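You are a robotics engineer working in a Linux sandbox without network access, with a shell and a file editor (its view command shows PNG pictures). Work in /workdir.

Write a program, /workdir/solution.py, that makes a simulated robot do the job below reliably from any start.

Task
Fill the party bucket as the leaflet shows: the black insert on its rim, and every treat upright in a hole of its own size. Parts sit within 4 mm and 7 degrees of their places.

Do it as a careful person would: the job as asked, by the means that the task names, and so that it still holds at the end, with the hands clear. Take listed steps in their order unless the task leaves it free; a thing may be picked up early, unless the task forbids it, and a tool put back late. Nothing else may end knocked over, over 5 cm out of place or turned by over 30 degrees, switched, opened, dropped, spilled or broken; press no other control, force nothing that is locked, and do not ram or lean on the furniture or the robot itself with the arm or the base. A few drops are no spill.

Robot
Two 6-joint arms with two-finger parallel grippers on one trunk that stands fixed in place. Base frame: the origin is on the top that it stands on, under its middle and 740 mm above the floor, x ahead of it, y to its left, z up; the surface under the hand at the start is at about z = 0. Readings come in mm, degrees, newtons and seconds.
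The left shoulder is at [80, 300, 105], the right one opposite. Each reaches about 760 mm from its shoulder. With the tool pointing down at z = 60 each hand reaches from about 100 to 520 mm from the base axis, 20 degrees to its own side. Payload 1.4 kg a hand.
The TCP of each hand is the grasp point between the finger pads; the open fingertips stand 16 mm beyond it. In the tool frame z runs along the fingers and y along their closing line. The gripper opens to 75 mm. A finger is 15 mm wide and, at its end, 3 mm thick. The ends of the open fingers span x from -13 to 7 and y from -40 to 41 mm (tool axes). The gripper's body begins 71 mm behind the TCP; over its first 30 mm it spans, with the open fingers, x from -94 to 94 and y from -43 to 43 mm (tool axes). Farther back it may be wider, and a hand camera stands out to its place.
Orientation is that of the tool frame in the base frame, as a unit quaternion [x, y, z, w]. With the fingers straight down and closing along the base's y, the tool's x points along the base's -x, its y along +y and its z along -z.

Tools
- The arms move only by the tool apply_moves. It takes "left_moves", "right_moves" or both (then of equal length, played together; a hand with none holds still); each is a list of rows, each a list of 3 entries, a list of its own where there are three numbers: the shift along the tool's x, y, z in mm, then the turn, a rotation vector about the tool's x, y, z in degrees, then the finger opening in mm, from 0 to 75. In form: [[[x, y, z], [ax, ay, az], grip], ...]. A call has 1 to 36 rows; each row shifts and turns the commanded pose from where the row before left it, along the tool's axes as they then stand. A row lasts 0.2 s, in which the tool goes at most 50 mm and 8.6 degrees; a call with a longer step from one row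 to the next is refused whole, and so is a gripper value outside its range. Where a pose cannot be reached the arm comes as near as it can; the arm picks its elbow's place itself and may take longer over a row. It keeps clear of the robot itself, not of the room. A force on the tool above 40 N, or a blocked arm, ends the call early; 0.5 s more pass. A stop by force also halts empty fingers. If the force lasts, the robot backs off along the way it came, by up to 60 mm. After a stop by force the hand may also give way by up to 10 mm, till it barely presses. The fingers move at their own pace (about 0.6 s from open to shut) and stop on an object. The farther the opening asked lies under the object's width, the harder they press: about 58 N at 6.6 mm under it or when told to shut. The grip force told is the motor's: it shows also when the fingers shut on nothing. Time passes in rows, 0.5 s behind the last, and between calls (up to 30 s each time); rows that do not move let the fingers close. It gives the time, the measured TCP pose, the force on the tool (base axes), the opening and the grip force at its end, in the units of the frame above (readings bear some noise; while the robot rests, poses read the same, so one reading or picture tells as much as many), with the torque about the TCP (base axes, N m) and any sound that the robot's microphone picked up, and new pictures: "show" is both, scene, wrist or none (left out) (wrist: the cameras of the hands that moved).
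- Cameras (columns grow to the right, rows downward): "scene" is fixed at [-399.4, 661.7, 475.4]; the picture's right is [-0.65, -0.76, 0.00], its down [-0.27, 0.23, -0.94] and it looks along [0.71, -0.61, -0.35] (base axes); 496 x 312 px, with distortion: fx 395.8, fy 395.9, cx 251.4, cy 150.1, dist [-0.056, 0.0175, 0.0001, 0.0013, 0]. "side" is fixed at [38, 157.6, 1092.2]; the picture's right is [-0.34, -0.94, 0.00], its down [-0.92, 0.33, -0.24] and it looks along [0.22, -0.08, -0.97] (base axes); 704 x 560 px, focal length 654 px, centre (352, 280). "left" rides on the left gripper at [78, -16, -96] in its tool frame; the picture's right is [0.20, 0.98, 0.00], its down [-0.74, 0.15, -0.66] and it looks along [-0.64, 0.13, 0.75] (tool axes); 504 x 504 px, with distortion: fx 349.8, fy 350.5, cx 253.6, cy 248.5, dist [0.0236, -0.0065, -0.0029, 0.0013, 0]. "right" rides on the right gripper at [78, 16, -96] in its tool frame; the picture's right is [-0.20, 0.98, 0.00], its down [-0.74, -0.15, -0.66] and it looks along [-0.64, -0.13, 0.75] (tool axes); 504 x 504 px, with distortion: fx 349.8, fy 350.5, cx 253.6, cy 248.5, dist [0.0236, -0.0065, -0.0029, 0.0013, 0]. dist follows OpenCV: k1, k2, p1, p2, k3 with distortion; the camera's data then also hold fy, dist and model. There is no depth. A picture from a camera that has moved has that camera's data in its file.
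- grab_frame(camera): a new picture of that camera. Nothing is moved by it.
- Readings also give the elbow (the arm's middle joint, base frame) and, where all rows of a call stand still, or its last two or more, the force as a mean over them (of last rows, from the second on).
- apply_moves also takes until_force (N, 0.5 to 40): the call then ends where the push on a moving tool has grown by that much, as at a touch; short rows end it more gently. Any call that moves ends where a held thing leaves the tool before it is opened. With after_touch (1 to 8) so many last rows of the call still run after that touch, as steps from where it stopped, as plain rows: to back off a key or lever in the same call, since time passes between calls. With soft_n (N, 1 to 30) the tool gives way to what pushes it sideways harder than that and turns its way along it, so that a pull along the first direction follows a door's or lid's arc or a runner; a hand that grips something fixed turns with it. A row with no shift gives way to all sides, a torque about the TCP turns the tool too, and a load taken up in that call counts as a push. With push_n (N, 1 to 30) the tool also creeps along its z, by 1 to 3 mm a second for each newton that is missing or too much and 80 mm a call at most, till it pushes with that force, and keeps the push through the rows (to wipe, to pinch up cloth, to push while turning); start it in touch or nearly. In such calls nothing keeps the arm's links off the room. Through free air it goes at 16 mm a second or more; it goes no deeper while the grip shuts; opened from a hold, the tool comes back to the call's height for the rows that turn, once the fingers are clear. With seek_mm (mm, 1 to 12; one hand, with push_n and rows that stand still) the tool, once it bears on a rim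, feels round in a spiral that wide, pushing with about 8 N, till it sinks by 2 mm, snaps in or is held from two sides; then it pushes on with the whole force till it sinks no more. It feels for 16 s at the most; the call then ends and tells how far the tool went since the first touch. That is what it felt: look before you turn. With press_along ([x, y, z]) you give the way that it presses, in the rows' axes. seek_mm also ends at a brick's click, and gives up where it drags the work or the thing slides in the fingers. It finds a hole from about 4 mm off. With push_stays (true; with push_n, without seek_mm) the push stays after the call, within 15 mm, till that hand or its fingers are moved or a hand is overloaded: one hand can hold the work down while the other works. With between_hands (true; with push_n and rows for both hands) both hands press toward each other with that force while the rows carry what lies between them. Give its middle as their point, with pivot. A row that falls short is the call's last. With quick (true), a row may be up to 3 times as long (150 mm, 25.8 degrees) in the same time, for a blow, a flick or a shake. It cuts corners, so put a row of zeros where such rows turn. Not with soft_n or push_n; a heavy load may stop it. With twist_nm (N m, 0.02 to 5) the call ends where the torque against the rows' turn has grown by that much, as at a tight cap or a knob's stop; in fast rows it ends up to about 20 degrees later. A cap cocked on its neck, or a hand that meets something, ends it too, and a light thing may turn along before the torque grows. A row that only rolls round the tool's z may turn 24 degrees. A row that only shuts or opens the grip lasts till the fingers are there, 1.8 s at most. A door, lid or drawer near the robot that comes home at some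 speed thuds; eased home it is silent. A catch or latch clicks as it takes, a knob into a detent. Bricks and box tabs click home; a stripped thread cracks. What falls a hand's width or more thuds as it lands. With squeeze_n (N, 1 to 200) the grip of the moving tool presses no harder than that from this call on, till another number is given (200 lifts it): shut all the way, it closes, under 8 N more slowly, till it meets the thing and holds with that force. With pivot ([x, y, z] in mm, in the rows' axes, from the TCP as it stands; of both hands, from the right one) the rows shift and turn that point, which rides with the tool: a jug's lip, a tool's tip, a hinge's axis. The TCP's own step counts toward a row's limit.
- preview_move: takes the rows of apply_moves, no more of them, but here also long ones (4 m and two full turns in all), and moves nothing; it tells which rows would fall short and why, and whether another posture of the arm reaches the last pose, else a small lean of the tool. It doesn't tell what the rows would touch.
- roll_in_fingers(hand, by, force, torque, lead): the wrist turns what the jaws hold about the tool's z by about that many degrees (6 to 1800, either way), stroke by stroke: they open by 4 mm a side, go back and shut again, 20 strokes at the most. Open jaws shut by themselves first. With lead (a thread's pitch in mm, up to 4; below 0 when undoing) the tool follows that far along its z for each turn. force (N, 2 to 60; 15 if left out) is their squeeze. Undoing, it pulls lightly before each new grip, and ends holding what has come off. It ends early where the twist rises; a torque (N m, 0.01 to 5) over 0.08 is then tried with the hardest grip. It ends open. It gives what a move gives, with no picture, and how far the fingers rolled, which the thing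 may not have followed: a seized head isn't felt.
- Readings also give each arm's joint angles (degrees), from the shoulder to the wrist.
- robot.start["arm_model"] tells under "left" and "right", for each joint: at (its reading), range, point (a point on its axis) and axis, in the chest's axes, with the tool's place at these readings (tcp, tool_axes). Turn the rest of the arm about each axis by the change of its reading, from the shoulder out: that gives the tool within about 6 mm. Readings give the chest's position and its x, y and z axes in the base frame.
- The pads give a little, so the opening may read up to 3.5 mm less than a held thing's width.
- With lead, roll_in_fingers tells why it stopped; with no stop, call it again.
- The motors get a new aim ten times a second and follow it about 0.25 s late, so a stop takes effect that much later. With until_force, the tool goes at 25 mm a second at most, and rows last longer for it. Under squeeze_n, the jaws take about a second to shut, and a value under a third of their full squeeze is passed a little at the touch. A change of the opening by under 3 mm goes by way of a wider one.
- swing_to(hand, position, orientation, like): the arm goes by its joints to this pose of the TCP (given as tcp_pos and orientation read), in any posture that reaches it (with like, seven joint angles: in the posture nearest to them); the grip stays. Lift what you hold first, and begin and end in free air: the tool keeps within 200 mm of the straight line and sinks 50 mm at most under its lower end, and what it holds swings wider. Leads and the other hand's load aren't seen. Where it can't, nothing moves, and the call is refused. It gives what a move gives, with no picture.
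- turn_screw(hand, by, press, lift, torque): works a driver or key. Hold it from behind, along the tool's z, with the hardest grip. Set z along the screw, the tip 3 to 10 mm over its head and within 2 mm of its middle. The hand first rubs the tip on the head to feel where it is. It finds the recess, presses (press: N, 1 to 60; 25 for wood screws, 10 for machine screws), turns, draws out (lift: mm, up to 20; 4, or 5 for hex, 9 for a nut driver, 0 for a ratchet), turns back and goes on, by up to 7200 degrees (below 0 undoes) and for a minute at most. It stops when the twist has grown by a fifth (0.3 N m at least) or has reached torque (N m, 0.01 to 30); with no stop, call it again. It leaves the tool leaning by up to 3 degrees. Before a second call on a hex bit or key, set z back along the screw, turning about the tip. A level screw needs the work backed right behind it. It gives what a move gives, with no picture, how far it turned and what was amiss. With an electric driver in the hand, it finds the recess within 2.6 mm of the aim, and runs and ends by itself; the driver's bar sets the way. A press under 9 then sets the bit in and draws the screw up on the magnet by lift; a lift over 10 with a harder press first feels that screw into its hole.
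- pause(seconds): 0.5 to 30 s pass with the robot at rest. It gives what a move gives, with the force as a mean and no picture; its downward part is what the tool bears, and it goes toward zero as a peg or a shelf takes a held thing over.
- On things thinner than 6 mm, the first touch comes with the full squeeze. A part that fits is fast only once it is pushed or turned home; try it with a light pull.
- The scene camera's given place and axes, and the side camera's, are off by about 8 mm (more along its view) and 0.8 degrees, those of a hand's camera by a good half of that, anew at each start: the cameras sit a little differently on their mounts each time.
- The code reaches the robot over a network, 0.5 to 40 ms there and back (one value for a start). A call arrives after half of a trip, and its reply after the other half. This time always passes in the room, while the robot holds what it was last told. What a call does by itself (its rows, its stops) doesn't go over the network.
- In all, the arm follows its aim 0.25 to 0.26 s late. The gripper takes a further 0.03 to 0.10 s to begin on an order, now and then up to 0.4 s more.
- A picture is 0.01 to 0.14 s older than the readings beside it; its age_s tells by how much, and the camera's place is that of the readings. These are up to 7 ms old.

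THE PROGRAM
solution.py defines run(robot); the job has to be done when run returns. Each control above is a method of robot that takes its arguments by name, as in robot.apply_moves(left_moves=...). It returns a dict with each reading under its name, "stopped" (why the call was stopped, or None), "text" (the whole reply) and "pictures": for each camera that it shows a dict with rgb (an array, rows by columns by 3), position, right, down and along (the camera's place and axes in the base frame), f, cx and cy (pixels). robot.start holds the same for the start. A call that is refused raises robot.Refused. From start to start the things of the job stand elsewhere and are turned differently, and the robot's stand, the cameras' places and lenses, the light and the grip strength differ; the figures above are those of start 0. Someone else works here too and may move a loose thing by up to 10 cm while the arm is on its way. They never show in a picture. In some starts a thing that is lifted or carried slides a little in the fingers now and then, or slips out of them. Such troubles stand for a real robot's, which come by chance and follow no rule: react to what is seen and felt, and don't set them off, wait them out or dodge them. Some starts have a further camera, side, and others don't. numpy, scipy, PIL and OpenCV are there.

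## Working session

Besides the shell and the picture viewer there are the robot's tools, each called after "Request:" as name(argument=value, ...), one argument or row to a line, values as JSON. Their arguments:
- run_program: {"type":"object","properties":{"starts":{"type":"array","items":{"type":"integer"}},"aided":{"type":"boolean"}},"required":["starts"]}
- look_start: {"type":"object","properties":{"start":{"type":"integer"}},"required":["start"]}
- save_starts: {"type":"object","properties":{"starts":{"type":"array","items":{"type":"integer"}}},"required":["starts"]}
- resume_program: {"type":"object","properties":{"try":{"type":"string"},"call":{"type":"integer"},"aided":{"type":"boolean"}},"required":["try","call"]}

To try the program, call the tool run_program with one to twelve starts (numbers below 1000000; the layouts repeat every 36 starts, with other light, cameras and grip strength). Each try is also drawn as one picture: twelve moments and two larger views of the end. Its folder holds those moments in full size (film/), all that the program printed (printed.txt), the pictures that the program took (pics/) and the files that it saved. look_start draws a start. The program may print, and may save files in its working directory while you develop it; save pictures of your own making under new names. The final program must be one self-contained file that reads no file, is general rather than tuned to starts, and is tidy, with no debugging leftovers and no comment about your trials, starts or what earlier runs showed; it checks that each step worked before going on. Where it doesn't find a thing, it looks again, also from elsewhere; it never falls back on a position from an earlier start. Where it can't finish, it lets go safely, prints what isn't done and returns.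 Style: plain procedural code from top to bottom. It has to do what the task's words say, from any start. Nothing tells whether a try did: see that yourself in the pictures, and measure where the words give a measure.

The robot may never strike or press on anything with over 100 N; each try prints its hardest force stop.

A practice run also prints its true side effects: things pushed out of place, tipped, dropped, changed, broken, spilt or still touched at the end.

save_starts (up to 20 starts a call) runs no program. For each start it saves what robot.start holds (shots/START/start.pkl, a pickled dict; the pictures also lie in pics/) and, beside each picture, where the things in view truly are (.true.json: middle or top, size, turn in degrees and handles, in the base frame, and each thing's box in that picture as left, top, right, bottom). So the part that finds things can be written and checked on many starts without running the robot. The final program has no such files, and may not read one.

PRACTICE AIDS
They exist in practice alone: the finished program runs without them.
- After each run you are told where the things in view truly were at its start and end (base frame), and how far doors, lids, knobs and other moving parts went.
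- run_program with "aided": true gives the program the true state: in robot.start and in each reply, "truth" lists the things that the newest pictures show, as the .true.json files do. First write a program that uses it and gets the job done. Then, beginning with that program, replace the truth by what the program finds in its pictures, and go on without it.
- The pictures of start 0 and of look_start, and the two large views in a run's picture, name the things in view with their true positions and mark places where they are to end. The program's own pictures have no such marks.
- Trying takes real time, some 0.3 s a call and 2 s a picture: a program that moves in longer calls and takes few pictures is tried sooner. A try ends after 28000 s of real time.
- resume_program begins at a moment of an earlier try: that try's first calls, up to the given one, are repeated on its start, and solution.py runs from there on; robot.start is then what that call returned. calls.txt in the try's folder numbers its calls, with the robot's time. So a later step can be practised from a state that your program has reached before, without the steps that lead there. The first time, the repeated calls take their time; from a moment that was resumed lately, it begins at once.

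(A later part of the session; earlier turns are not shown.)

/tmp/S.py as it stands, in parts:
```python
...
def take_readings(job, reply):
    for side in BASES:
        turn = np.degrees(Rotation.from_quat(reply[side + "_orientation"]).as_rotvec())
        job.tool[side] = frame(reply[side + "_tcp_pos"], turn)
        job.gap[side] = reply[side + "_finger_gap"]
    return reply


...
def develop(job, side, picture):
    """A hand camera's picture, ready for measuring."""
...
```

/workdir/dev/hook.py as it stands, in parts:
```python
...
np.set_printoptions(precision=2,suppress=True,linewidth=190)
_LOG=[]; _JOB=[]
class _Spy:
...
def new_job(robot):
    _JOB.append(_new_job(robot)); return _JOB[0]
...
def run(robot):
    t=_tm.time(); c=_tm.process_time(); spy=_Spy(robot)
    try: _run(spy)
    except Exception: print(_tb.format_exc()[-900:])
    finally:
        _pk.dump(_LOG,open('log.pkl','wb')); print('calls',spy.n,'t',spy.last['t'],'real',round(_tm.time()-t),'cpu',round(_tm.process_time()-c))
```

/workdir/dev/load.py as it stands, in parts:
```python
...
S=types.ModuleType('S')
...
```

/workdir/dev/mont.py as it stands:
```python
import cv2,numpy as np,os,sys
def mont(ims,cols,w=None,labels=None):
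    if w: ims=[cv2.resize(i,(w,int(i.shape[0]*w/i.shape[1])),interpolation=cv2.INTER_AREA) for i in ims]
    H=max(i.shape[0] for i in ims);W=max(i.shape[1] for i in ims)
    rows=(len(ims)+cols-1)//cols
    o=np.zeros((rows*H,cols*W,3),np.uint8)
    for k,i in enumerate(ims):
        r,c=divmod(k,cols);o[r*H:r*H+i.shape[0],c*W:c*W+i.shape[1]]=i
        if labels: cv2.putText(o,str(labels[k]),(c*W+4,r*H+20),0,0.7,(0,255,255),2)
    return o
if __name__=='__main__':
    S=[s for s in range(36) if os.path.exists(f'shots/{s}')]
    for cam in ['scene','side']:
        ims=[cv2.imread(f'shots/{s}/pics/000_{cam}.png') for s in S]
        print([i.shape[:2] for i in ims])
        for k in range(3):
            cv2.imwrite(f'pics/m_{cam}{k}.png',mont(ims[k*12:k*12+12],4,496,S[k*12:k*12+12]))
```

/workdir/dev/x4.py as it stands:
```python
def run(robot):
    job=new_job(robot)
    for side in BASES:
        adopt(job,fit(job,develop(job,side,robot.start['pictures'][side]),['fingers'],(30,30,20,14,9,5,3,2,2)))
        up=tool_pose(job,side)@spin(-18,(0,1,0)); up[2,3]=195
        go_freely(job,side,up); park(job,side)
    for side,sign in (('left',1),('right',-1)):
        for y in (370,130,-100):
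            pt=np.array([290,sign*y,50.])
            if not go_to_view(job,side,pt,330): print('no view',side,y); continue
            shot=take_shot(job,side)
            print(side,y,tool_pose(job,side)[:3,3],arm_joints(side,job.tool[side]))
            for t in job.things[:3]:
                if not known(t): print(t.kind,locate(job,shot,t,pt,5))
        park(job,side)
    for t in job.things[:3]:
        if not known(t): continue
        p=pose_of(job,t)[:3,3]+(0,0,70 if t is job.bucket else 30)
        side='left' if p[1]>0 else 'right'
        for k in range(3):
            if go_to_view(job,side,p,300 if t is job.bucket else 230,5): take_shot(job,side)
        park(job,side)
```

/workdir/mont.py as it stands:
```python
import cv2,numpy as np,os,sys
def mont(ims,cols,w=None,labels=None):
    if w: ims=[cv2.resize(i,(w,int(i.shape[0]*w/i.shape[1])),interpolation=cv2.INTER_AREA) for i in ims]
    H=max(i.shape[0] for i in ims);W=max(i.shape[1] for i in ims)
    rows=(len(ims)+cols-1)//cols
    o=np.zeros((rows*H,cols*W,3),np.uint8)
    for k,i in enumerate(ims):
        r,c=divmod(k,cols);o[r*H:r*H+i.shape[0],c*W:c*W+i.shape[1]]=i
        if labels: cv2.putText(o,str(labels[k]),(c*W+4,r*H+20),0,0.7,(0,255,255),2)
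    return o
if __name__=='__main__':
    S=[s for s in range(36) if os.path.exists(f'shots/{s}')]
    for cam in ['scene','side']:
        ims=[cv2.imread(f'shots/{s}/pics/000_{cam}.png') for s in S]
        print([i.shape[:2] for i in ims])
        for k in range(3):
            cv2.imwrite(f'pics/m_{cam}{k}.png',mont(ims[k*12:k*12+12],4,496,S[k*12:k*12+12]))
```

Request:
run_program(
  starts=[0],
  aided=true,
)

```text
start 0: the program ran to its end; ended at 59 s after 39 calls; force stops 0; side effects: none; picture: runs/009_start0/film.png
truly, at the start (base frame, mm): party bucket middle [310.0, 128.0, 72.0], turned 179.0 degrees; treat insert middle [261.0, 354.0, 25.0], turned -80.0 degrees; sweet tube middle [325.0, -22.0, 45.0], turned 46.0 degrees; sweet tube middle [313.0, -79.0, 45.0], turned 83.0 degrees; sweet tube middle [302.0, -136.0, 45.0], turned 120.0 degrees; sweet tube middle [290.0, -192.0, 45.0], turned 157.0 degrees; bubble tube middle [262.0, -9.0, 43.0], turned -102.0 degrees; bubble tube middle [251.0, -66.0, 43.0], turned -65.0 degrees; bubble tube middle [239.0, -123.0, 43.0], turned -28.0 degrees; bubble tube middle [227.0, -180.0, 43.0], turned 9.0 degrees; pumpkin lollipop middle [387.0, -36.0, 54.0], turned -166.0 degrees; pumpkin lollipop middle [377.0, -93.0, 54.0], turned -129.0 degrees; pumpkin lollipop middle [366.0, -149.0, 54.0], turned -92.0 degrees; pumpkin lollipop middle [355.0, -205.0, 54.0], turned -55.0 degrees; ball of twine middle [271.0, -342.0, 36.0], turned -78.0 degrees; leaflet middle [581.0, 288.0, 133.0], turned -86.0 degrees
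truly, at the end (base frame, mm): party bucket middle [310.0, 128.0, 72.0], turned 179.0 degrees; treat insert middle [261.0, 354.0, 25.0], turned -80.0 degrees; sweet tube middle [325.0, -22.0, 45.0], turned 46.0 degrees; sweet tube middle [313.0, -79.0, 45.0], turned 83.0 degrees; sweet tube middle [302.0, -136.0, 45.0], turned 120.0 degrees; sweet tube middle [290.0, -192.0, 45.0], turned 157.0 degrees; bubble tube middle [262.0, -9.0, 43.0], turned -102.0 degrees; bubble tube middle [251.0, -66.0, 43.0], turned -65.0 degrees; bubble tube middle [239.0, -123.0, 43.0], turned -28.0 degrees; bubble tube middle [227.0, -180.0, 43.0], turned 9.0 degrees; pumpkin lollipop middle [387.0, -36.0, 54.0], turned -166.0 degrees; pumpkin lollipop middle [377.0, -93.0, 54.0], turned -129.0 degrees; pumpkin lollipop middle [366.0, -149.0, 54.0], turned -92.0 degrees; pumpkin lollipop middle [355.0, -205.0, 54.0], turned -55.0 degrees; ball of twine middle [271.0, -342.0, 36.0], turned -78.0 degrees; treat block middle [307.0, -107.0, 13.0], turned -102.0 degrees
  [0] l fit fin141:0.89 s=1.6
  [2] r fit fin140:0.99 s=1.7
left 370 [205.41 318.2  192.93] [  3.09 -36.01 113.37  79.68   8.39  18.66]
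  [6] l fit buc125:0.20 s=0.9
  [6] l fit buc175:0.18 s=0.7
  [6] l fit buc86:0.31 s=0.4
bucket False
  [6] l fit ins253:0.81/0.20 s=1.0
  [6] l fit ins276:1.00/0.98 s=1.2
insert True
block False
left 130 [217.21 167.91 201.11] [-39.85 -17.39 101.69  80.77   2.07   3.76]
  [8] l fit buc202:0.84 s=2.3
bucket True
  [8] l fit blo53:1.00 lol26:0.15 swe33:0.97 swe35:0.94 swe12:1.00 bub38:1.00 bub35:0.94 s=1.6
block True
left -100 [214.05 -10.34 219.82] [-63.16   6.91  75.39  76.68   1.12   1.96]
right 370 [ 226.07 -329.7   198.77] [ -9.13 -25.95 106.69  81.65  -4.61 -13.69]
right 130 [ 229.5  -186.42  200.89] [ 32.78 -19.31 102.51  78.53   5.26  15.27]
right -100 [246.09  31.08 206.75] [60.54 21.18 59.77 81.22  1.73  5.48]
calls 39 t 59.1 real 37 cpu 7
```

```bash
cd /workdir && python3 - <<'E'
p='dev/hook.py'; s=open(p).read()
s=s.replace("_LOG=[]; _JOB=[]","_LOG=[]; _JOB=[]; _print=print\ndef print(*a):\n    with open('dbg.txt','a') as f: _print(*a,file=f)")
s=s.replace("print(_tb.format_exc()[-900:])","print(_tb.format_exc()); _print(_tb.format_exc()[-500:])")
open(p,'w').write(s)
E
cat src/*.py dev/x4.py dev/hook.py > solution.py; python3 -c "import solution"
```

```text
(no output)
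```

Request:
run_program(
  starts=[17,33,10,25,5],
  aided=true,
)

```text
start 17: the program ran to its end; ended at 80 s after 39 calls; force stops 0; side effects: none; picture: runs/010_start17/film.png
truly, at the start (base frame, mm): party bucket middle [276.0, -185.0, 72.0], turned 172.0 degrees; treat insert middle [211.0, 60.0, 25.0], turned -45.0 degrees; sweet tube middle [294.0, -335.0, 45.0], turned 53.0 degrees; sweet tube middle [289.0, -393.0, 45.0], turned 90.0 degrees; sweet tube middle [284.0, -451.0, 45.0], turned 127.0 degrees; sweet tube middle [280.0, -509.0, 45.0], turned 164.0 degrees; bubble tube middle [230.0, -330.0, 43.0], turned -95.0 degrees; bubble tube middle [225.0, -388.0, 43.0], turned -58.0 degrees; bubble tube middle [221.0, -446.0, 43.0], turned -21.0 degrees; bubble tube middle [216.0, -503.0, 43.0], turned 16.0 degrees; pumpkin lollipop middle [357.0, -342.0, 54.0], turned -159.0 degrees; pumpkin lollipop middle [354.0, -400.0, 54.0], turned -122.0 degrees; pumpkin lollipop middle [350.0, -457.0, 54.0], turned -85.0 degrees; pumpkin lollipop middle [345.0, -514.0, 54.0], turned -48.0 degrees; long leg middle [369.0, 306.0, 37.0], turned -90.0 degrees; long leg middle [323.0, 306.0, 37.0], turned -90.0 degrees
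truly, at the end (base frame, mm): party bucket middle [276.0, -185.0, 72.0], turned 172.0 degrees; treat insert middle [211.0, 60.0, 25.0], turned -45.0 degrees; sweet tube middle [294.0, -335.0, 45.0], turned 53.0 degrees; sweet tube middle [289.0, -393.0, 45.0], turned 90.0 degrees; sweet tube middle [284.0, -451.0, 45.0], turned 127.0 degrees; sweet tube middle [280.0, -509.0, 45.0], turned 164.0 degrees; bubble tube middle [230.0, -330.0, 43.0], turned -95.0 degrees; bubble tube middle [225.0, -388.0, 43.0], turned -58.0 degrees; bubble tube middle [221.0, -446.0, 43.0], turned -21.0 degrees; bubble tube middle [216.0, -503.0, 43.0], turned 16.0 degrees; pumpkin lollipop middle [357.0, -342.0, 54.0], turned -159.0 degrees; pumpkin lollipop middle [354.0, -400.0, 54.0], turned -122.0 degrees; pumpkin lollipop middle [350.0, -457.0, 54.0], turned -85.0 degrees; pumpkin lollipop middle [345.0, -514.0, 54.0], turned -48.0 degrees; short leg middle [277.0, 314.0, 35.0], turned -90.0 degrees; short leg middle [231.0, 314.0, 35.0], turned -90.0 degrees

start 33: the program ran to its end; ended at 48 s after 19 calls; force stops 0; side effects: none; picture: runs/010_start33/film.png
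truly, at the start (base frame, mm): party bucket middle [217.0, -90.0, 72.0], turned -8.0 degrees; treat insert middle [297.0, -351.0, 25.0], turned 68.0 degrees; sweet tube middle [262.0, 52.0, 45.0], turned -123.0 degrees; sweet tube middle [263.0, 110.0, 45.0], turned -86.0 degrees; sweet tube middle [263.0, 168.0, 45.0], turned -49.0 degrees; sweet tube middle [264.0, 226.0, 45.0], turned -12.0 degrees; bubble tube middle [326.0, 51.0, 43.0], turned 89.0 degrees; bubble tube middle [327.0, 109.0, 43.0], turned 126.0 degrees; bubble tube middle [327.0, 167.0, 43.0], turned 163.0 degrees; bubble tube middle [328.0, 225.0, 43.0], turned -160.0 degrees; pumpkin lollipop middle [198.0, 55.0, 54.0], turned 25.0 degrees; pumpkin lollipop middle [198.0, 113.0, 54.0], turned 62.0 degrees; pumpkin lollipop middle [198.0, 170.0, 54.0], turned 99.0 degrees; pumpkin lollipop middle [198.0, 227.0, 54.0], turned 136.0 degrees; ball of twine middle [241.0, 352.0, 36.0], turned 75.0 degrees; treat block middle [263.0, 139.0, 13.0], turned 89.0 degrees
truly, at the end (base frame, mm): party bucket middle [217.0, -90.0, 72.0], turned -8.0 degrees; treat insert middle [297.0, -351.0, 25.0], turned 68.0 degrees; sweet tube middle [262.0, 52.0, 45.0], turned -123.0 degrees; sweet tube middle [263.0, 110.0, 45.0], turned -86.0 degrees; sweet tube middle [263.0, 168.0, 45.0], turned -49.0 degrees; sweet tube middle [264.0, 226.0, 45.0], turned -12.0 degrees; bubble tube middle [326.0, 51.0, 43.0], turned 89.0 degrees; bubble tube middle [327.0, 109.0, 43.0], turned 126.0 degrees; bubble tube middle [327.0, 167.0, 43.0], turned 163.0 degrees; bubble tube middle [328.0, 225.0, 43.0], turned -160.0 degrees; pumpkin lollipop middle [198.0, 55.0, 54.0], turned 25.0 degrees; pumpkin lollipop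 middle [198.0, 113.0, 54.0], turned 62.0 degrees; pumpkin lollipop middle [198.0, 170.0, 54.0], turned 99.0 degrees; pumpkin lollipop middle [198.0, 227.0, 54.0], turned 136.0 degrees; ball of twine middle [241.0, 352.0, 36.0], turned 75.0 degrees; treat block middle [263.0, 139.0, 13.0], turned 89.0 degrees
File "solution.py", line 787, in go_to_view
    travel(job, side, tool)
    ~~~~~~^^^^^^^^^^^^^^^^^
  File "solution.py", line 760, in travel
    go_freely(job, side, stop)
    ~~~~~~~~~^^^^^^^^^^^^^^^^^
  File "solution.py", line 746, in go_freely
    raise Trouble(f"the {side} hand was stopped: {stopped or 'out of reach'}")
<run_path>.Trouble: the left hand was stopped: stopped in row 7 (left hand): the arm was blocked (forearm on something outside); the commanded pose is now the measured one

start 10: the program ran to its end; ended at 55 s after 25 calls; force stops 0; side effects: none; picture: runs/010_start10/film.png
truly, at the start (base frame, mm): party bucket middle [241.0, 76.0, 72.0], turned 149.0 degrees; treat insert middle [258.0, 378.0, 25.0], turned -78.0 degrees; sweet tube middle [263.0, -43.0, 45.0], turned 64.0 degrees; sweet tube middle [269.0, -101.0, 45.0], turned 101.0 degrees; sweet tube middle [274.0, -159.0, 45.0], turned 138.0 degrees; sweet tube middle [280.0, -217.0, 45.0], turned 175.0 degrees; bubble tube middle [199.0, -50.0, 43.0], turned -84.0 degrees; bubble tube middle [205.0, -107.0, 43.0], turned -47.0 degrees; bubble tube middle [210.0, -165.0, 43.0], turned -10.0 degrees; bubble tube middle [216.0, -223.0, 43.0], turned 27.0 degrees; pumpkin lollipop middle [327.0, -39.0, 54.0], turned -148.0 degrees; pumpkin lollipop middle [333.0, -97.0, 54.0], turned -111.0 degrees; pumpkin lollipop middle [340.0, -153.0, 54.0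], turned -75.0 degrees; pumpkin lollipop middle [345.0, -210.0, 54.0], turned -38.0 degrees; leaflet middle [547.0, 233.0, 133.0], turned -98.0 degrees; ball of twine middle [232.0, -313.0, 36.0], turned -87.0 degrees
truly, at the end (base frame, mm): party bucket middle [205.0, 116.0, 72.0], turned 149.0 degrees; treat insert middle [258.0, 378.0, 25.0], turned -78.0 degrees; sweet tube middle [263.0, -43.0, 45.0], turned 64.0 degrees; sweet tube middle [269.0, -101.0, 45.0], turned 101.0 degrees; sweet tube middle [274.0, -159.0, 45.0], turned 138.0 degrees; sweet tube middle [280.0, -217.0, 45.0], turned 175.0 degrees; bubble tube middle [199.0, -50.0, 43.0], turned -84.0 degrees; bubble tube middle [205.0, -107.0, 43.0], turned -47.0 degrees; bubble tube middle [210.0, -165.0, 43.0], turned -10.0 degrees; bubble tube middle [216.0, -223.0, 43.0], turned 27.0 degrees; pumpkin lollipop middle [327.0, -39.0, 54.0], turned -148.0 degrees; pumpkin lollipop middle [333.0, -97.0, 54.0], turned -111.0 degrees; pumpkin lollipop middle [340.0, -153.0, 54.0], turned -75.0 degrees; pumpkin lollipop middle [345.0, -210.0, 54.0], turned -38.0 degrees; ball of twine middle [232.0, -313.0, 36.0], turned -87.0 degrees; treat block middle [271.0, -130.0, 13.0], turned -84.0 degrees

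start 25: the program ran to its end; ended at 63 s after 32 calls; force stops 0; side effects: none; picture: runs/010_start25/film.png
truly, at the start (base frame, mm): party bucket middle [336.0, 152.0, 72.0], turned -163.0 degrees; treat insert middle [288.0, 373.0, 25.0], turned -90.0 degrees; sweet tube middle [433.0, -44.0, 45.0], turned 27.0 degrees; sweet tube middle [403.0, -94.0, 45.0], turned 64.0 degrees; sweet tube middle [373.0, -143.0, 45.0], turned 101.0 degrees; sweet tube middle [343.0, -193.0, 45.0], turned 138.0 degrees; bubble tube middle [378.0, -11.0, 43.0], turned -121.0 degrees; bubble tube middle [348.0, -61.0, 43.0], turned -84.0 degrees; bubble tube middle [318.0, -110.0, 43.0], turned -47.0 degrees; bubble tube middle [288.0, -160.0, 43.0], turned -10.0 degrees; pumpkin lollipop middle [486.0, -78.0, 54.0], turned 175.0 degrees; pumpkin lollipop middle [458.0, -129.0, 54.0], turned -148.0 degrees; pumpkin lollipop middle [429.0, -178.0, 54.0], turned -111.0 degrees; pumpkin lollipop middle [399.0, -227.0, 54.0], turned -74.0 degrees; leaflet middle [574.0, 302.0, 133.0], turned -95.0 degrees; ball of twine middle [244.0, -326.0, 36.0], turned -98.0 degrees
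truly, at the end (base frame, mm): party bucket middle [336.0, 152.0, 72.0], turned -163.0 degrees; treat insert middle [288.0, 373.0, 25.0], turned -90.0 degrees; sweet tube middle [433.0, -44.0, 45.0], turned 27.0 degrees; sweet tube middle [403.0, -94.0, 45.0], turned 64.0 degrees; sweet tube middle [373.0, -143.0, 45.0], turned 101.0 degrees; sweet tube middle [343.0, -193.0, 45.0], turned 138.0 degrees; bubble tube middle [378.0, -11.0, 43.0], turned -121.0 degrees; bubble tube middle [348.0, -61.0, 43.0], turned -84.0 degrees; bubble tube middle [318.0, -110.0, 43.0], turned -47.0 degrees; bubble tube middle [288.0, -160.0, 43.0], turned -10.0 degrees; pumpkin lollipop middle [486.0, -78.0, 54.0], turned 175.0 degrees; pumpkin lollipop middle [458.0, -129.0, 54.0], turned -148.0 degrees; pumpkin lollipop middle [429.0, -178.0, 54.0], turned -111.0 degrees; pumpkin lollipop middle [399.0, -227.0, 54.0], turned -74.0 degrees; ball of twine middle [244.0, -326.0, 36.0], turned -98.0 degrees; treat block middle [388.0, -118.0, 13.0], turned -121.0 degrees

start 5: the program ran to its end; ended at 57 s after 26 calls; force stops 0; side effects: none; picture: runs/010_start5/film.png
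truly, at the start (base frame, mm): party bucket middle [271.0, 119.0, 72.0], turned -163.0 degrees; treat insert middle [334.0, 400.0, 25.0], turned -90.0 degrees; sweet tube middle [191.0, -39.0, 45.0], turned 51.0 degrees; sweet tube middle [184.0, -96.0, 45.0], turned 88.0 degrees; sweet tube middle [177.0, -154.0, 45.0], turned 125.0 degrees; sweet tube middle [170.0, -211.0, 45.0], turned 162.0 degrees; bubble tube middle [128.0, -31.0, 43.0], turned -97.0 degrees; bubble tube middle [121.0, -88.0, 43.0], turned -60.0 degrees; bubble tube middle [113.0, -146.0, 43.0], turned -23.0 degrees; bubble tube middle [106.0, -203.0, 43.0], turned 14.0 degrees; pumpkin lollipop middle [254.0, -48.0, 54.0], turned -161.0 degrees; pumpkin lollipop middle [248.0, -106.0, 54.0], turned -124.0 degrees; pumpkin lollipop middle [242.0, -163.0, 54.0], turned -87.0 degrees; pumpkin lollipop middle [235.0, -219.0, 54.0], turned -50.0 degrees; ball of twine middle [285.0, -359.0, 36.0], turned -106.0 degrees; leaflet middle [612.0, 366.0, 133.0], turned -87.0 degrees
truly, at the end (base frame, mm): party bucket middle [271.0, 119.0, 72.0], turned -163.0 degrees; treat insert middle [334.0, 400.0, 25.0], turned -90.0 degrees; sweet tube middle [191.0, -39.0, 45.0], turned 51.0 degrees; sweet tube middle [184.0, -96.0, 45.0], turned 88.0 degrees; sweet tube middle [177.0, -154.0, 45.0], turned 125.0 degrees; sweet tube middle [170.0, -211.0, 45.0], turned 162.0 degrees; bubble tube middle [128.0, -31.0, 43.0], turned -97.0 degrees; bubble tube middle [121.0, -88.0, 43.0], turned -60.0 degrees; bubble tube middle [113.0, -146.0, 43.0], turned -23.0 degrees; bubble tube middle [106.0, -203.0, 43.0], turned 14.0 degrees; pumpkin lollipop middle [254.0, -48.0, 54.0], turned -161.0 degrees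; pumpkin lollipop middle [248.0, -106.0, 54.0], turned -124.0 degrees; pumpkin lollipop middle [242.0, -163.0, 54.0], turned -87.0 degrees; pumpkin lollipop middle [235.0, -219.0, 54.0], turned -50.0 degrees; treat block middle [180.0, -125.0, 13.0], turned -97.0 degrees; ball of twine middle [285.0, -359.0, 36.0], turned -106.0 degrees
^^^^^^^^^^^^^^^^^^^^^^^^^^
  File "solution.py", line 787, in go_to_view
    travel(job, side, tool)
    ~~~~~~^^^^^^^^^^^^^^^^^
  File "solution.py", line 760, in travel
    go_freely(job, side, stop)
    ~~~~~~~~~^^^^^^^^^^^^^^^^^
  File "solution.py", line 746, in go_freely
    raise Trouble(f"the {side} hand was stopped: {stopped or 'out of reach'}")
<run_path>.Trouble: the right hand was stopped: stopped in row 9 (right hand): the arm was blocked; the commanded pose is now the measured one
```

```bash
cd /workdir && for d in runs/010*; do echo == $d; grep -v False $d/dbg.txt | cut -c1-200; done
```

```text
== runs/010_start10
  [0] l fit fin141:0.77 s=1.7
  [2] r fit fin139:0.99 s=2.1
left 370 [204.49 317.74 192.02] [  3.03 -36.59 113.86  79.45   8.34  18.81]
  [6] l fit buc187:0.21 s=1.4
  [6] l fit buc102:0.15 s=0.6
  [6] l fit buc213:0.16 s=0.6
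  [6] l fit ins360:0.41/0.13 s=1.7
  [6] l fit ins360:0.03/0.20 s=1.2
  [6] l fit ins323:0.35/0.09 s=1.2
  [6] l fit ins324:0.13/0.04 s=0.9
  [6] l fit ins339:0.09/0.11 s=0.5
  [6] l fit ins328:0.14/0.16 s=0.5
left 130 [220.4  168.77 203.69] [-39.3  -17.53 100.56  79.36   0.93   3.47]
  [8] l fit buc181:0.13 s=0.8
  [8] l fit buc234:0.08 s=0.2
  [8] l fit buc85:0.27 s=1.2
  [8] l fit ins319:0.06/0.08 s=1.1
  [8] l fit ins346:0.04/0.06 s=0.4
  [8] l fit ins188:0.07/0.08 s=0.8
  [8] l fit ins218:0.01/0.20 s=0.6
  [8] l fit ins333:0.07/0.07 s=0.8
  [8] l fit ins353:0.09/0.08 s=1.3
left -100 [217.7  -35.89 214.66] [-65.19  18.36  61.88  81.03   4.11  12.79]
  [10] l fit buc155:0.21 s=0.8
  [10] l fit buc202:0.21 s=0.4
  [10] l fit buc164:0.18 s=0.4
  [10] l fit ins312:0.15/0.14 s=0.3
  [10] l fit ins312:0.17/0.21 s=0.6
  [10] l fit ins308:0.14/0.14 s=0.8
  [10] l fit ins313:0.08/0.10 s=0.8
  [10] l fit ins250:0.26/0.09 s=0.3
  [10] l fit ins256:0.24/0.25 s=1.7
  [10] l fit blo165:0.96 lol54:0.44 lol51:0.35 lol48:0.23 lol44:0.45 swe56:0.89 swe52:0.90 swe31:0.94 bub47:0.89 bub44:0.95 bub40:0.88 bub33:0.73 s=5.0
block True
right 370 [ 226.57 -328.15  197.19] [ -8.86 -26.12 107.17  81.28  -4.53 -14.48]
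  [13] r fit buc74:0.12 s=0.3
  [13] r fit buc115:0.15 s=0.7
  [13] r fit buc74:0.20 s=0.3
  [13] r fit ins222:0.11/0.13 s=0.5
  [13] r fit ins240:0.08/0.12 s=0.5
  [13] r fit ins121:0.15/0.25 s=0.5
  [13] r fit ins115:0.08/0.37 s=0.6
  [13] r fit ins203:0.03/0.19 s=0.6
  [13] r fit ins191:0.18/0.13 s=0.9
right 130 [ 225.75 -185.78  200.98] [ 33.56 -19.72 102.72  78.87   5.14  14.97]
  [15] r fit buc185:0.17 s=0.9
  [15] r fit buc86:0.24 s=1.1
  [15] r fit buc179:0.16 s=1.0
  [15] r fit ins257:0.15/0.23 s=0.4
  [15] r fit ins247:0.09/0.12 s=1.0
  [15] r fit ins205:0.19/0.14 s=0.6
  [15] r fit ins192:0.23/0.08 s=0.4
  [15] r fit ins202:0.07/0.37 s=0.6
  [15] r fit ins203:0.11/0.37 s=1.0
right -100 [244.17  30.92 209.45] [60.8  20.61 59.97 81.11  1.65  5.37]
  [17] r fit buc123:0.20 s=0.7
  [17] r fit buc97:0.15 s=0.4
  [17] r fit buc155:0.46 s=1.1
  [17] r fit ins280:0.04/0.12 s=0.3
  [17] r fit ins284:0.03/0.23 s=0.3
  [17] r fit ins256:0.09/0.14 s=1.3
  [17] r fit ins249:0.29/0.15 s=0.5
  [17] r fit ins192:0.20/0.13 s=0.8
  [17] r fit ins182:0.20/0.18 s=0.8
calls 25 t 55.2 real 52 cpu 17
== runs/010_start17
  [0] l fit fin140:0.97 s=1.5
  [2] r fit fin138:0.97 s=1.4
left 370 [205.8 317.8 193.4] [  3.12 -36.16 113.36  79.56   8.27  18.88]
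  [6] l fit buc165:0.27 s=0.5
  [6] l fit buc186:0.09 s=0.3
  [6] l fit buc220:0.13 s=0.4
  [6] l fit ins345:0.26/0.12 s=1.1
  [6] l fit ins343:0.21/0.05 s=1.5
  [6] l fit ins295:0.23/0.18 s=1.3
  [6] l fit ins292:0.21/0.19 s=1.2
  [6] l fit ins274:0.24/0.12 s=0.3
  [6] l fit ins263:0.26/0.16 s=1.3
  [6] l fit blo118:0.14 lol40:0.00 lol36:0.03 lol10:0.00 lol34:0.00 swe36:0.00 swe44:0.23 swe40:0.10 swe44:0.02 bub41:0.22 bub43:0.02 bub44:0.11 s=1.4
left 130 [215.46 169.94 200.98] [-40.04 -18.27 101.64  79.46   1.25   4.14]
  [8] l fit buc145:0.20 s=0.5
  [8] l fit buc108:0.21 s=0.4
  [8] l fit buc105:0.24 s=0.9
  [8] l fit ins234:0.87/0.17 s=2.5
  [8] l fit ins308:0.12/0.12 s=1.0
  [8] l fit ins238:0.17/0.11 s=0.8
  [8] l fit ins250:0.22/0.20 s=0.5
  [8] l fit ins286:0.23/0.10 s=1.4
  [8] l fit ins261:0.21/0.14 s=0.6
left -100 [216.51  -2.7  236.9 ] [-62.88  10.9   66.32  81.75   0.77   1.16]
  [10] l fit buc186:0.80 s=1.5
bucket True
  [10] l fit ins112:0.15/0.33 s=0.5
  [10] l fit ins112:0.14 s=0.2
  [10] l fit ins145:0.04/0.09 s=0.2
  [10] l fit ins133:0.05/0.16 s=0.5
  [10] l fit ins167:0.03/0.21 s=0.1
  [10] l fit ins169:0.03/0.23 s=0.2
  [10] l fit blo107:0.02 lol43:0.02 lol49:0.04 lol42:0.02 lol52:0.21 swe38:0.00 bub16:0.25 s=0.9
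  [10] l fit blo111:0.02 lol50:0.18 lol41:0.05 lol48:0.00 lol46:0.02 swe39:0.00 bub12:0.17 s=0.7
  [10] l fit blo88:0.00 lol51:0.20 lol49:0.00 lol45:0.00 lol42:0.00 swe23:0.00 swe33:0.00 bub9:0.44 s=0.3
right 370 [ 227.28 -325.64  197.62] [ -7.74 -26.17 107.11  81.28  -5.05 -15.59]
  [13] r fit ins328:0.11/0.19 s=0.7
  [13] r fit ins325:0.12/0.14 s=0.7
  [13] r fit ins346:0.09/0.15 s=0.5
  [13] r fit ins343:0.08/0.17 s=0.7
  [13] r fit ins348:0.10/0.18 s=0.6
  [13] r fit ins348:0.11/0.27 s=0.7
  [13] r fit blo165:0.97 lol56:0.46 lol52:0.42 lol51:0.35 lol19:0.26 swe58:0.90 swe55:0.95 swe48:0.98 swe43:0.91 bub52:0.83 bub48:0.94 bub44:1.00 bub41:0.80 s=3.8
block True
right 130 [ 223.39 -190.25  199.47] [ 32.66 -20.36 103.05  79.38   4.56  15.43]
  [15] r fit ins233:0.48/0.17 s=2.6
  [15] r fit ins230:0.37/0.05 s=0.4
  [15] r fit ins58:0.00/0.33 s=0.1
  [15] r fit ins57:0.03/0.30 s=0.3
  [15] r fit ins191:0.16/0.15 s=0.7
  [15] r fit ins181:0.19/0.12 s=0.4
right -100 [243.62  28.98 208.09] [60.67 20.08 60.63 80.86  1.03  6.09]
  [17] r fit ins204:0.21/0.24 s=0.7
  [17] r fit ins203:0.25/0.25 s=1.3
  [17] r fit ins203:0.44/0.22 s=1.8
  [17] r fit ins188:1.00/0.99 s=1.8
insert True
calls 39 t 79.7 real 69 cpu 23
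== runs/010_start25
  [0] l fit fin140:0.81 s=1.6
  [2] r fit fin139:0.99 s=0.8
left 370 [206.39 318.38 192.  ] [  3.54 -36.19 113.73  79.17   8.03  18.65]
  [6] l fit buc94:0.17 s=1.2
  [6] l fit buc229:0.10 s=0.2
  [6] l fit buc126:0.14 s=1.2
  [6] l fit ins363:0.09/0.06 s=1.0
  [6] l fit ins359:0.08/0.13 s=0.8
  [6] l fit ins320:0.77/0.32 s=0.8
  [6] l fit ins312:0.58/0.12 s=2.5
  [6] l fit ins230:0.15/0.23 s=0.7
  [6] l fit ins237:0.20/0.16 s=0.3
left 130 [218.3  168.5  203.58] [-39.93 -17.76 100.73  79.51   1.27   3.77]
  [8] l fit buc231:0.82 s=0.4
bucket True
  [8] l fit ins110:0.06 s=0.2
  [8] l fit ins110:0.26 s=1.0
  [8] l fit ins171:0.03/0.19 s=0.3
  [8] l fit ins166:0.03/0.13 s=0.2
  [8] l fit ins12:0.08 s=0.2
  [8] l fit  s=0.0
  [8] l fit blo53:0.94 lol23:0.43 lol32:0.25 swe25:0.92 swe16:0.94 bub29:1.00 bub25:0.80 s=2.0
block True
left -100 [219.11 -35.56 211.74] [-64.99  18.15  62.41  80.61   3.94  13.1 ]
  [10] l fit ins246:0.10/0.14 s=0.1
  [10] l fit ins245:0.06/0.16 s=0.1
  [10] l fit ins268:0.03/0.16 s=0.5
  [10] l fit ins264:0.04/0.22 s=0.4
  [10] l fit ins142:0.10/0.14 s=0.2
  [10] l fit ins155:0.14/0.24 s=0.6
right 370 [ 225.39 -328.25  197.73] [ -9.1  -26.22 107.07  81.57  -4.39 -14.51]
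  [13] r fit ins163:0.15/0.16 s=0.8
  [13] r fit ins168:0.15/0.10 s=1.1
  [13] r fit ins95:0.19/0.24 s=0.4
  [13] r fit ins87:0.44/0.27 s=1.2
  [13] r fit ins245:0.03/0.15 s=1.0
  [13] r fit ins232:0.09/0.28 s=1.0
right 130 [ 225.62 -186.66  198.84] [ 33.39 -19.93 103.36  78.53   5.11  14.96]
  [15] r fit ins150:0.21/0.13 s=0.5
  [15] r fit ins138:0.30/0.27 s=0.8
  [15] r fit ins286:0.23/0.09 s=0.7
  [15] r fit ins291:0.19/0.17 s=0.8
  [15] r fit ins161:0.08/0.29 s=1.1
  [15] r fit ins112:0.21/0.33 s=1.5
right -100 [245.69  31.64 207.28] [60.6  20.92 60.05 80.88  1.83  5.59]
  [17] r fit ins187:0.04/0.18 s=0.7
  [17] r fit ins185:0.03/0.32 s=0.7
  [17] r fit ins212:0.12/0.21 s=0.8
  [17] r fit ins214:0.04/0.24 s=0.3
  [17] r fit ins197:0.03/0.11 s=0.8
  [17] r fit ins187:0.16/0.14 s=0.6
calls 32 t 63.2 real 58 cpu 17
== runs/010_start33
  [0] l fit fin141:0.84 s=2.7
  [2] r fit fin139:0.90 s=2.1
left 370 [204.66 319.88 192.03] [  3.92 -35.88 113.47  79.77   8.14  18.21]
  [6] l fit buc74:0.42 s=1.3
  [6] l fit buc206:0.11 s=1.2
  [6] l fit buc68:0.28 s=0.5
  [6] l fit ins165:0.15/0.26 s=0.8
  [6] l fit ins158:0.15/0.28 s=1.1
  [6] l fit ins222:0.06/0.17 s=0.3
  [6] l fit ins202:0.10/0.17 s=0.8
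  [6] l fit ins160:0.10/0.26 s=0.7
  [6] l fit ins159:0.06/0.31 s=0.8
left 130 [216.3  170.11 202.28] [-39.94 -18.34 101.41  79.45   1.36   4.15]
  [8] l fit buc192:0.21 s=0.3
  [8] l fit buc211:0.17 s=0.4
  [8] l fit buc200:0.12 s=0.3
  [8] l fit ins140:0.21/0.21 s=1.1
  [8] l fit ins154:0.25/0.16 s=0.8
  [8] l fit ins355:0.12/0.12 s=0.8
  [8] l fit ins353:0.10/0.14 s=0.8
  [8] l fit ins231:0.12/0.24 s=0.7
  [8] l fit ins248:0.19/0.29 s=1.3
  [8] l fit blo101:0.98 lol61:0.52 lol43:0.56 lol16:1.00 swe52:0.90 swe57:0.81 swe60:0.87 swe55:0.96 bub39:0.79 bub43:0.70 bub42:0.76 bub45:0.67 s=2.5
block True
left -100 [216.37  -8.37 222.59] [-63.31   9.08  73.15  79.16   0.33   4.96]
  [10] l fit buc196:0.09 s=0.5
  [10] l fit buc201:0.03 s=0.2
  [10] l fit buc146:0.03 s=0.3
  [10] l fit ins211:0.02/0.16 s=0.2
  [10] l fit ins212:0.04/0.11 s=0.4
  [10] l fit ins112:0.17/0.15 s=0.1
  [10] l fit ins114:0.17/0.16 s=0.2
  [10] l fit ins279:0.06 s=0.2
  [10] l fit ins285:0.09 s=0.2
right 370 [ 228.23 -325.53  196.93] [ -7.8  -25.7  106.99  81.3   -4.89 -15.5 ]
  [13] r fit buc230:0.10 s=0.9
  [13] r fit buc216:0.10 s=1.1
  [13] r fit buc221:0.06 s=0.7
  [13] r fit ins355:0.09/0.12 s=0.8
  [13] r fit ins363:0.05/0.19 s=1.1
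  [13] r fit ins306:0.89/0.09 s=1.0
  [13] r fit ins295:0.14/0.02 s=1.2
  [13] r fit ins272:0.14/0.13 s=1.4
  [13] r fit ins259:0.05/0.14 s=0.6
right 130 [ 223.25 -185.6   201.38] [ 34.08 -20.   102.79  79.15   4.88  14.38]
  [15] r fit buc207:0.14 s=2.0
  [15] r fit buc218:0.05 s=0.5
  [15] r fit buc180:0.16 s=0.4
  [15] r fit ins241:0.02/0.12 s=0.9
  [15] r fit ins251:0.01/0.11 s=0.4
  [15] r fit ins266:0.11 s=0.7
  [15] r fit ins291:0.10/0.04 s=0.9
  [15] r fit ins255:0.06/0.09 s=0.5
  [15] r fit ins236:0.03/0.08 s=0.6
right -100 [246.13  30.09 211.57] [60.42 21.07 58.78 81.96  1.9   5.83]
  [17] r fit buc158:0.22 s=1.2
  [17] r fit buc194:0.09 s=0.9
  [17] r fit buc172:0.08 s=1.8
  [17] r fit ins193:0.22/0.24 s=0.9
  [17] r fit ins192:0.17/0.18 s=0.6
  [17] r fit ins239:0.13/0.13 s=0.7
  [17] r fit ins234:0.23/0.21 s=0.5
  [17] r fit ins203:0.26/0.08 s=1.1
  [17] r fit ins203:0.14/0.25 s=0.6
  [19] STOP stopped in row 7 (left hand): the arm was blocked (forearm on something outside); the commanded pose is now the measured one []
Traceback (most recent call last):
  File "solution.py", line 850, in run
    try: _run(spy)
         ~~~~^^^^^
  File "solution.py", line 817, in run
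    if go_to_view(job,side,p,300 if t is job.bucket else 230,5): take_shot(job,side)
       ~~~~~~~~~~^^^^^^^^^^^^^^^^^^^^^^^^^^^^^^^^^^^^^^^^^^^^^^
  File "solution.py", line 787, in go_to_view
    travel(job, side, tool)
    ~~~~~~^^^^^^^^^^^^^^^^^
  File "solution.py", line 760, in travel
    go_freely(job, side, stop)
    ~~~~~~~~~^^^^^^^^^^^^^^^^^
  File "solution.py", line 746, in go_freely
    raise Trouble(f"the {side} hand was stopped: {stopped or 'out of reach'}")
<run_path>.Trouble: the left hand was stopped: stopped in row 7 (left hand): the arm was blocked (forearm on something outside); the commanded pose is now the measured one

calls 19 t 48.4 real 52 cpu 17
== runs/010_start5
  [0] l fit fin140:0.85 s=2.1
  [2] r fit fin139:0.98 s=1.1
left 370 [204.94 318.23 193.31] [  3.11 -35.96 113.23  79.89   8.39  18.68]
  [6] l fit buc200:0.24 s=0.6
  [6] l fit buc137:0.22 s=0.6
  [6] l fit buc235:0.15 s=0.6
  [6] l fit ins352:0.74/0.34 s=1.0
  [6] l fit ins354:0.25/0.14 s=1.1
  [6] l fit ins238:0.22/0.28 s=0.6
  [6] l fit ins244:0.14/0.32 s=0.4
  [6] l fit ins321:0.12/0.16 s=1.1
  [6] l fit ins342:0.14/0.22 s=0.8
left 130 [215.08 168.98 202.39] [-40.36 -18.17 101.24  79.68   1.37   4.39]
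  [8] l fit buc204:0.69 s=0.8
bucket True
  [8] l fit ins58:0.00/0.32 s=0.2
  [8] l fit ins51:0.08/0.27 s=0.2
  [8] l fit  s=0.0
  [8] l fit  s=0.0
  [8] l fit ins157:0.15/0.17 s=0.5
  [8] l fit ins159:0.17/0.23 s=0.3
left -100 [235.37 -39.07 203.14] [-62.8   20.53  62.73  80.32   1.77   6.87]
  [10] l fit ins323:0.09/0.14 s=0.7
  [10] l fit ins317:0.11/0.18 s=0.9
  [10] l fit ins339:0.11/0.15 s=0.7
  [10] l fit ins338:0.11/0.22 s=0.3
  [10] l fit ins261:0.09/0.07 s=0.2
  [10] l fit ins265:0.09/0.18 s=0.3
  [10] l fit blo97:0.93 lol63:0.56 lol60:0.63 lol48:0.90 lol39:0.46 swe11:1.00 swe58:0.95 swe55:0.96 swe44:0.95 bub9:1.00 s=5.2
block True
right 370 [ 226.2  -327.17  196.91] [ -8.1  -26.23 107.29  81.33  -5.18 -15.26]
  [13] r fit ins355:0.09/0.18 s=0.3
  [13] r fit ins349:0.08/0.17 s=0.6
  [13] r fit ins353:0.09/0.16 s=0.6
  [13] r fit ins345:0.12/0.22 s=1.5
  [13] r fit ins265:0.06/0.15 s=0.6
  [13] r fit ins277:0.06/0.13 s=1.2
right 130 [ 224.18 -188.82  201.02] [ 32.98 -20.26 103.04  79.18   5.32  15.23]
  [15] r fit ins86:0.15/0.38 s=0.9
  [15] r fit ins79:0.13/0.36 s=0.6
  [15] r fit ins160:0.24/0.36 s=1.0
  [15] r fit ins161:0.12/0.40 s=1.0
  [15] r fit ins240:0.07/0.13 s=0.8
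  [15] r fit ins240:0.11/0.14 s=0.5
right -100 [244.11  29.23 208.13] [60.64 20.08 61.03 80.61  1.82  5.61]
  [17] r fit ins109:0.28/0.21 s=0.7
  [17] r fit ins104:0.28/0.21 s=0.4
  [17] r fit ins87:0.00/0.17 s=0.4
  [17] r fit ins100:0.02/0.30 s=0.9
  [17] r fit ins21:0.43 s=0.6
  [17] r fit ins17:0.59 s=0.6
  [26] STOP stopped in row 9 (right hand): the arm was blocked; the commanded pose is now the measured one []
Traceback (most recent call last):
  File "solution.py", line 850, in run
    try: _run(spy)
         ~~~~^^^^^
  File "solution.py", line 817, in run
    if go_to_view(job,side,p,300 if t is job.bucket else 230,5): take_shot(job,side)
       ~~~~~~~~~~^^^^^^^^^^^^^^^^^^^^^^^^^^^^^^^^^^^^^^^^^^^^^^
  File "solution.py", line 787, in go_to_view
    travel(job, side, tool)
    ~~~~~~^^^^^^^^^^^^^^^^^
  File "solution.py", line 760, in travel
    go_freely(job, side, stop)
    ~~~~~~~~~^^^^^^^^^^^^^^^^^
  File "solution.py", line 746, in go_freely
    raise Trouble(f"the {side} hand was stopped: {stopped or 'out of reach'}")
<run_path>.Trouble: the right hand was stopped: stopped in row 9 (right hand): the arm was blocked; the commanded pose is now the measured one

calls 26 t 57.1 real 54 cpu 17
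```

```bash
cd /workdir && cat >> dev/load.py <<'E'
def readlog(d):
    L=pickle.load(open(f'/workdir/runs/{d}/log.pkl','rb'))
    for e in L:
        for p in e['r'].get('pictures',{}).values(): p['rgb']=cv2.imdecode(p['rgb'],1)
    return L
def jobat(L,e):
    job=S.new_job(types.SimpleNamespace(start=L[0]['r'])); j=e['job']; job.state=j['state'].copy(); job.covariance=j['cov'].copy(); job.looked=dict(j['looked'])
    for t,f in zip(job.things,j['things']):
        vars(t).update(f); t.parent=job.things[f['parent']] if isinstance(f['parent'],int) else f['parent']
    S.take_readings(job,e['r']); side=list(e['r']['pictures'])[0]
    return job,S.develop(job,side,e['r']['pictures'][side])
def shots(L): return [e for e in L if 'job' in e]
E
cat > dev/t3.py <<'E'
from load import *
ims=[]
for d in ('010_start10','010_start33','010_start5','010_start17'):
    L=readlog(d)
    for e in L:
        if e['r'].get('stopped'):
            side='left' if 'left_moves' in e['kw'] else 'right'; r=e['r']; print(d,r[side+'_tcp_pos'],r[side+'_joint angles'],r[side+'_elbow'],r[side+'_wrist_force'],len(e['kw'][side+'_moves']))
    ims+=[cv2.rotate(cv2.cvtColor(list(e['r']['pictures'].values())[0]['rgb'],cv2.COLOR_RGB2BGR),cv2.ROTATE_180) for e in shots(L)[:6]]
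cv2.imwrite('pics/a.png',mont(ims,6,300))
E
python3 dev/t3.py
```

```text
010_start33 [180.2, 241.6, 199.1] [22.6, -38.9, 0.0, 112.9, 81.4, 86.2, -4.6] [-75.1, 356.2, 311.3] [0.3, 0.7, 0.1] 7
010_start5 [178.1, -210.2, 189.0] [39.3, -34.6, 0.0, 113.6, 79.0, 91.9, 0.3] [-40.7, -381.7, 320.6] [0.2, 0.2, 0.4] 10
```

View /workdir/pics/a.png

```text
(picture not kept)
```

```bash
cd /workdir && ls runs/010_start33/film runs/010_start33 | head -40; python3 - <<'E'
import sys; sys.path.insert(0,'dev')
from mont import mont
import cv2,glob
ims=[cv2.imread(f) for d in ('010_start33','010_start5') for f in sorted(glob.glob(f'runs/{d}/film/*'))[-2:]]
cv2.imwrite('pics/b.png',mont(ims,2,640))
E
```

```text
runs/010_start33:
calls.txt
dbg.txt
film
film.png
log.pkl
pics
printed.txt
solution.py

runs/010_start33/film:
00_0s.png
01_7s.png
02_7s.png
03_14s.png
04_20s.png
05_26s.png
06_26s.png
07_34s.png
08_40s.png
09_46s.png
10_46s.png
11_48s.png
```

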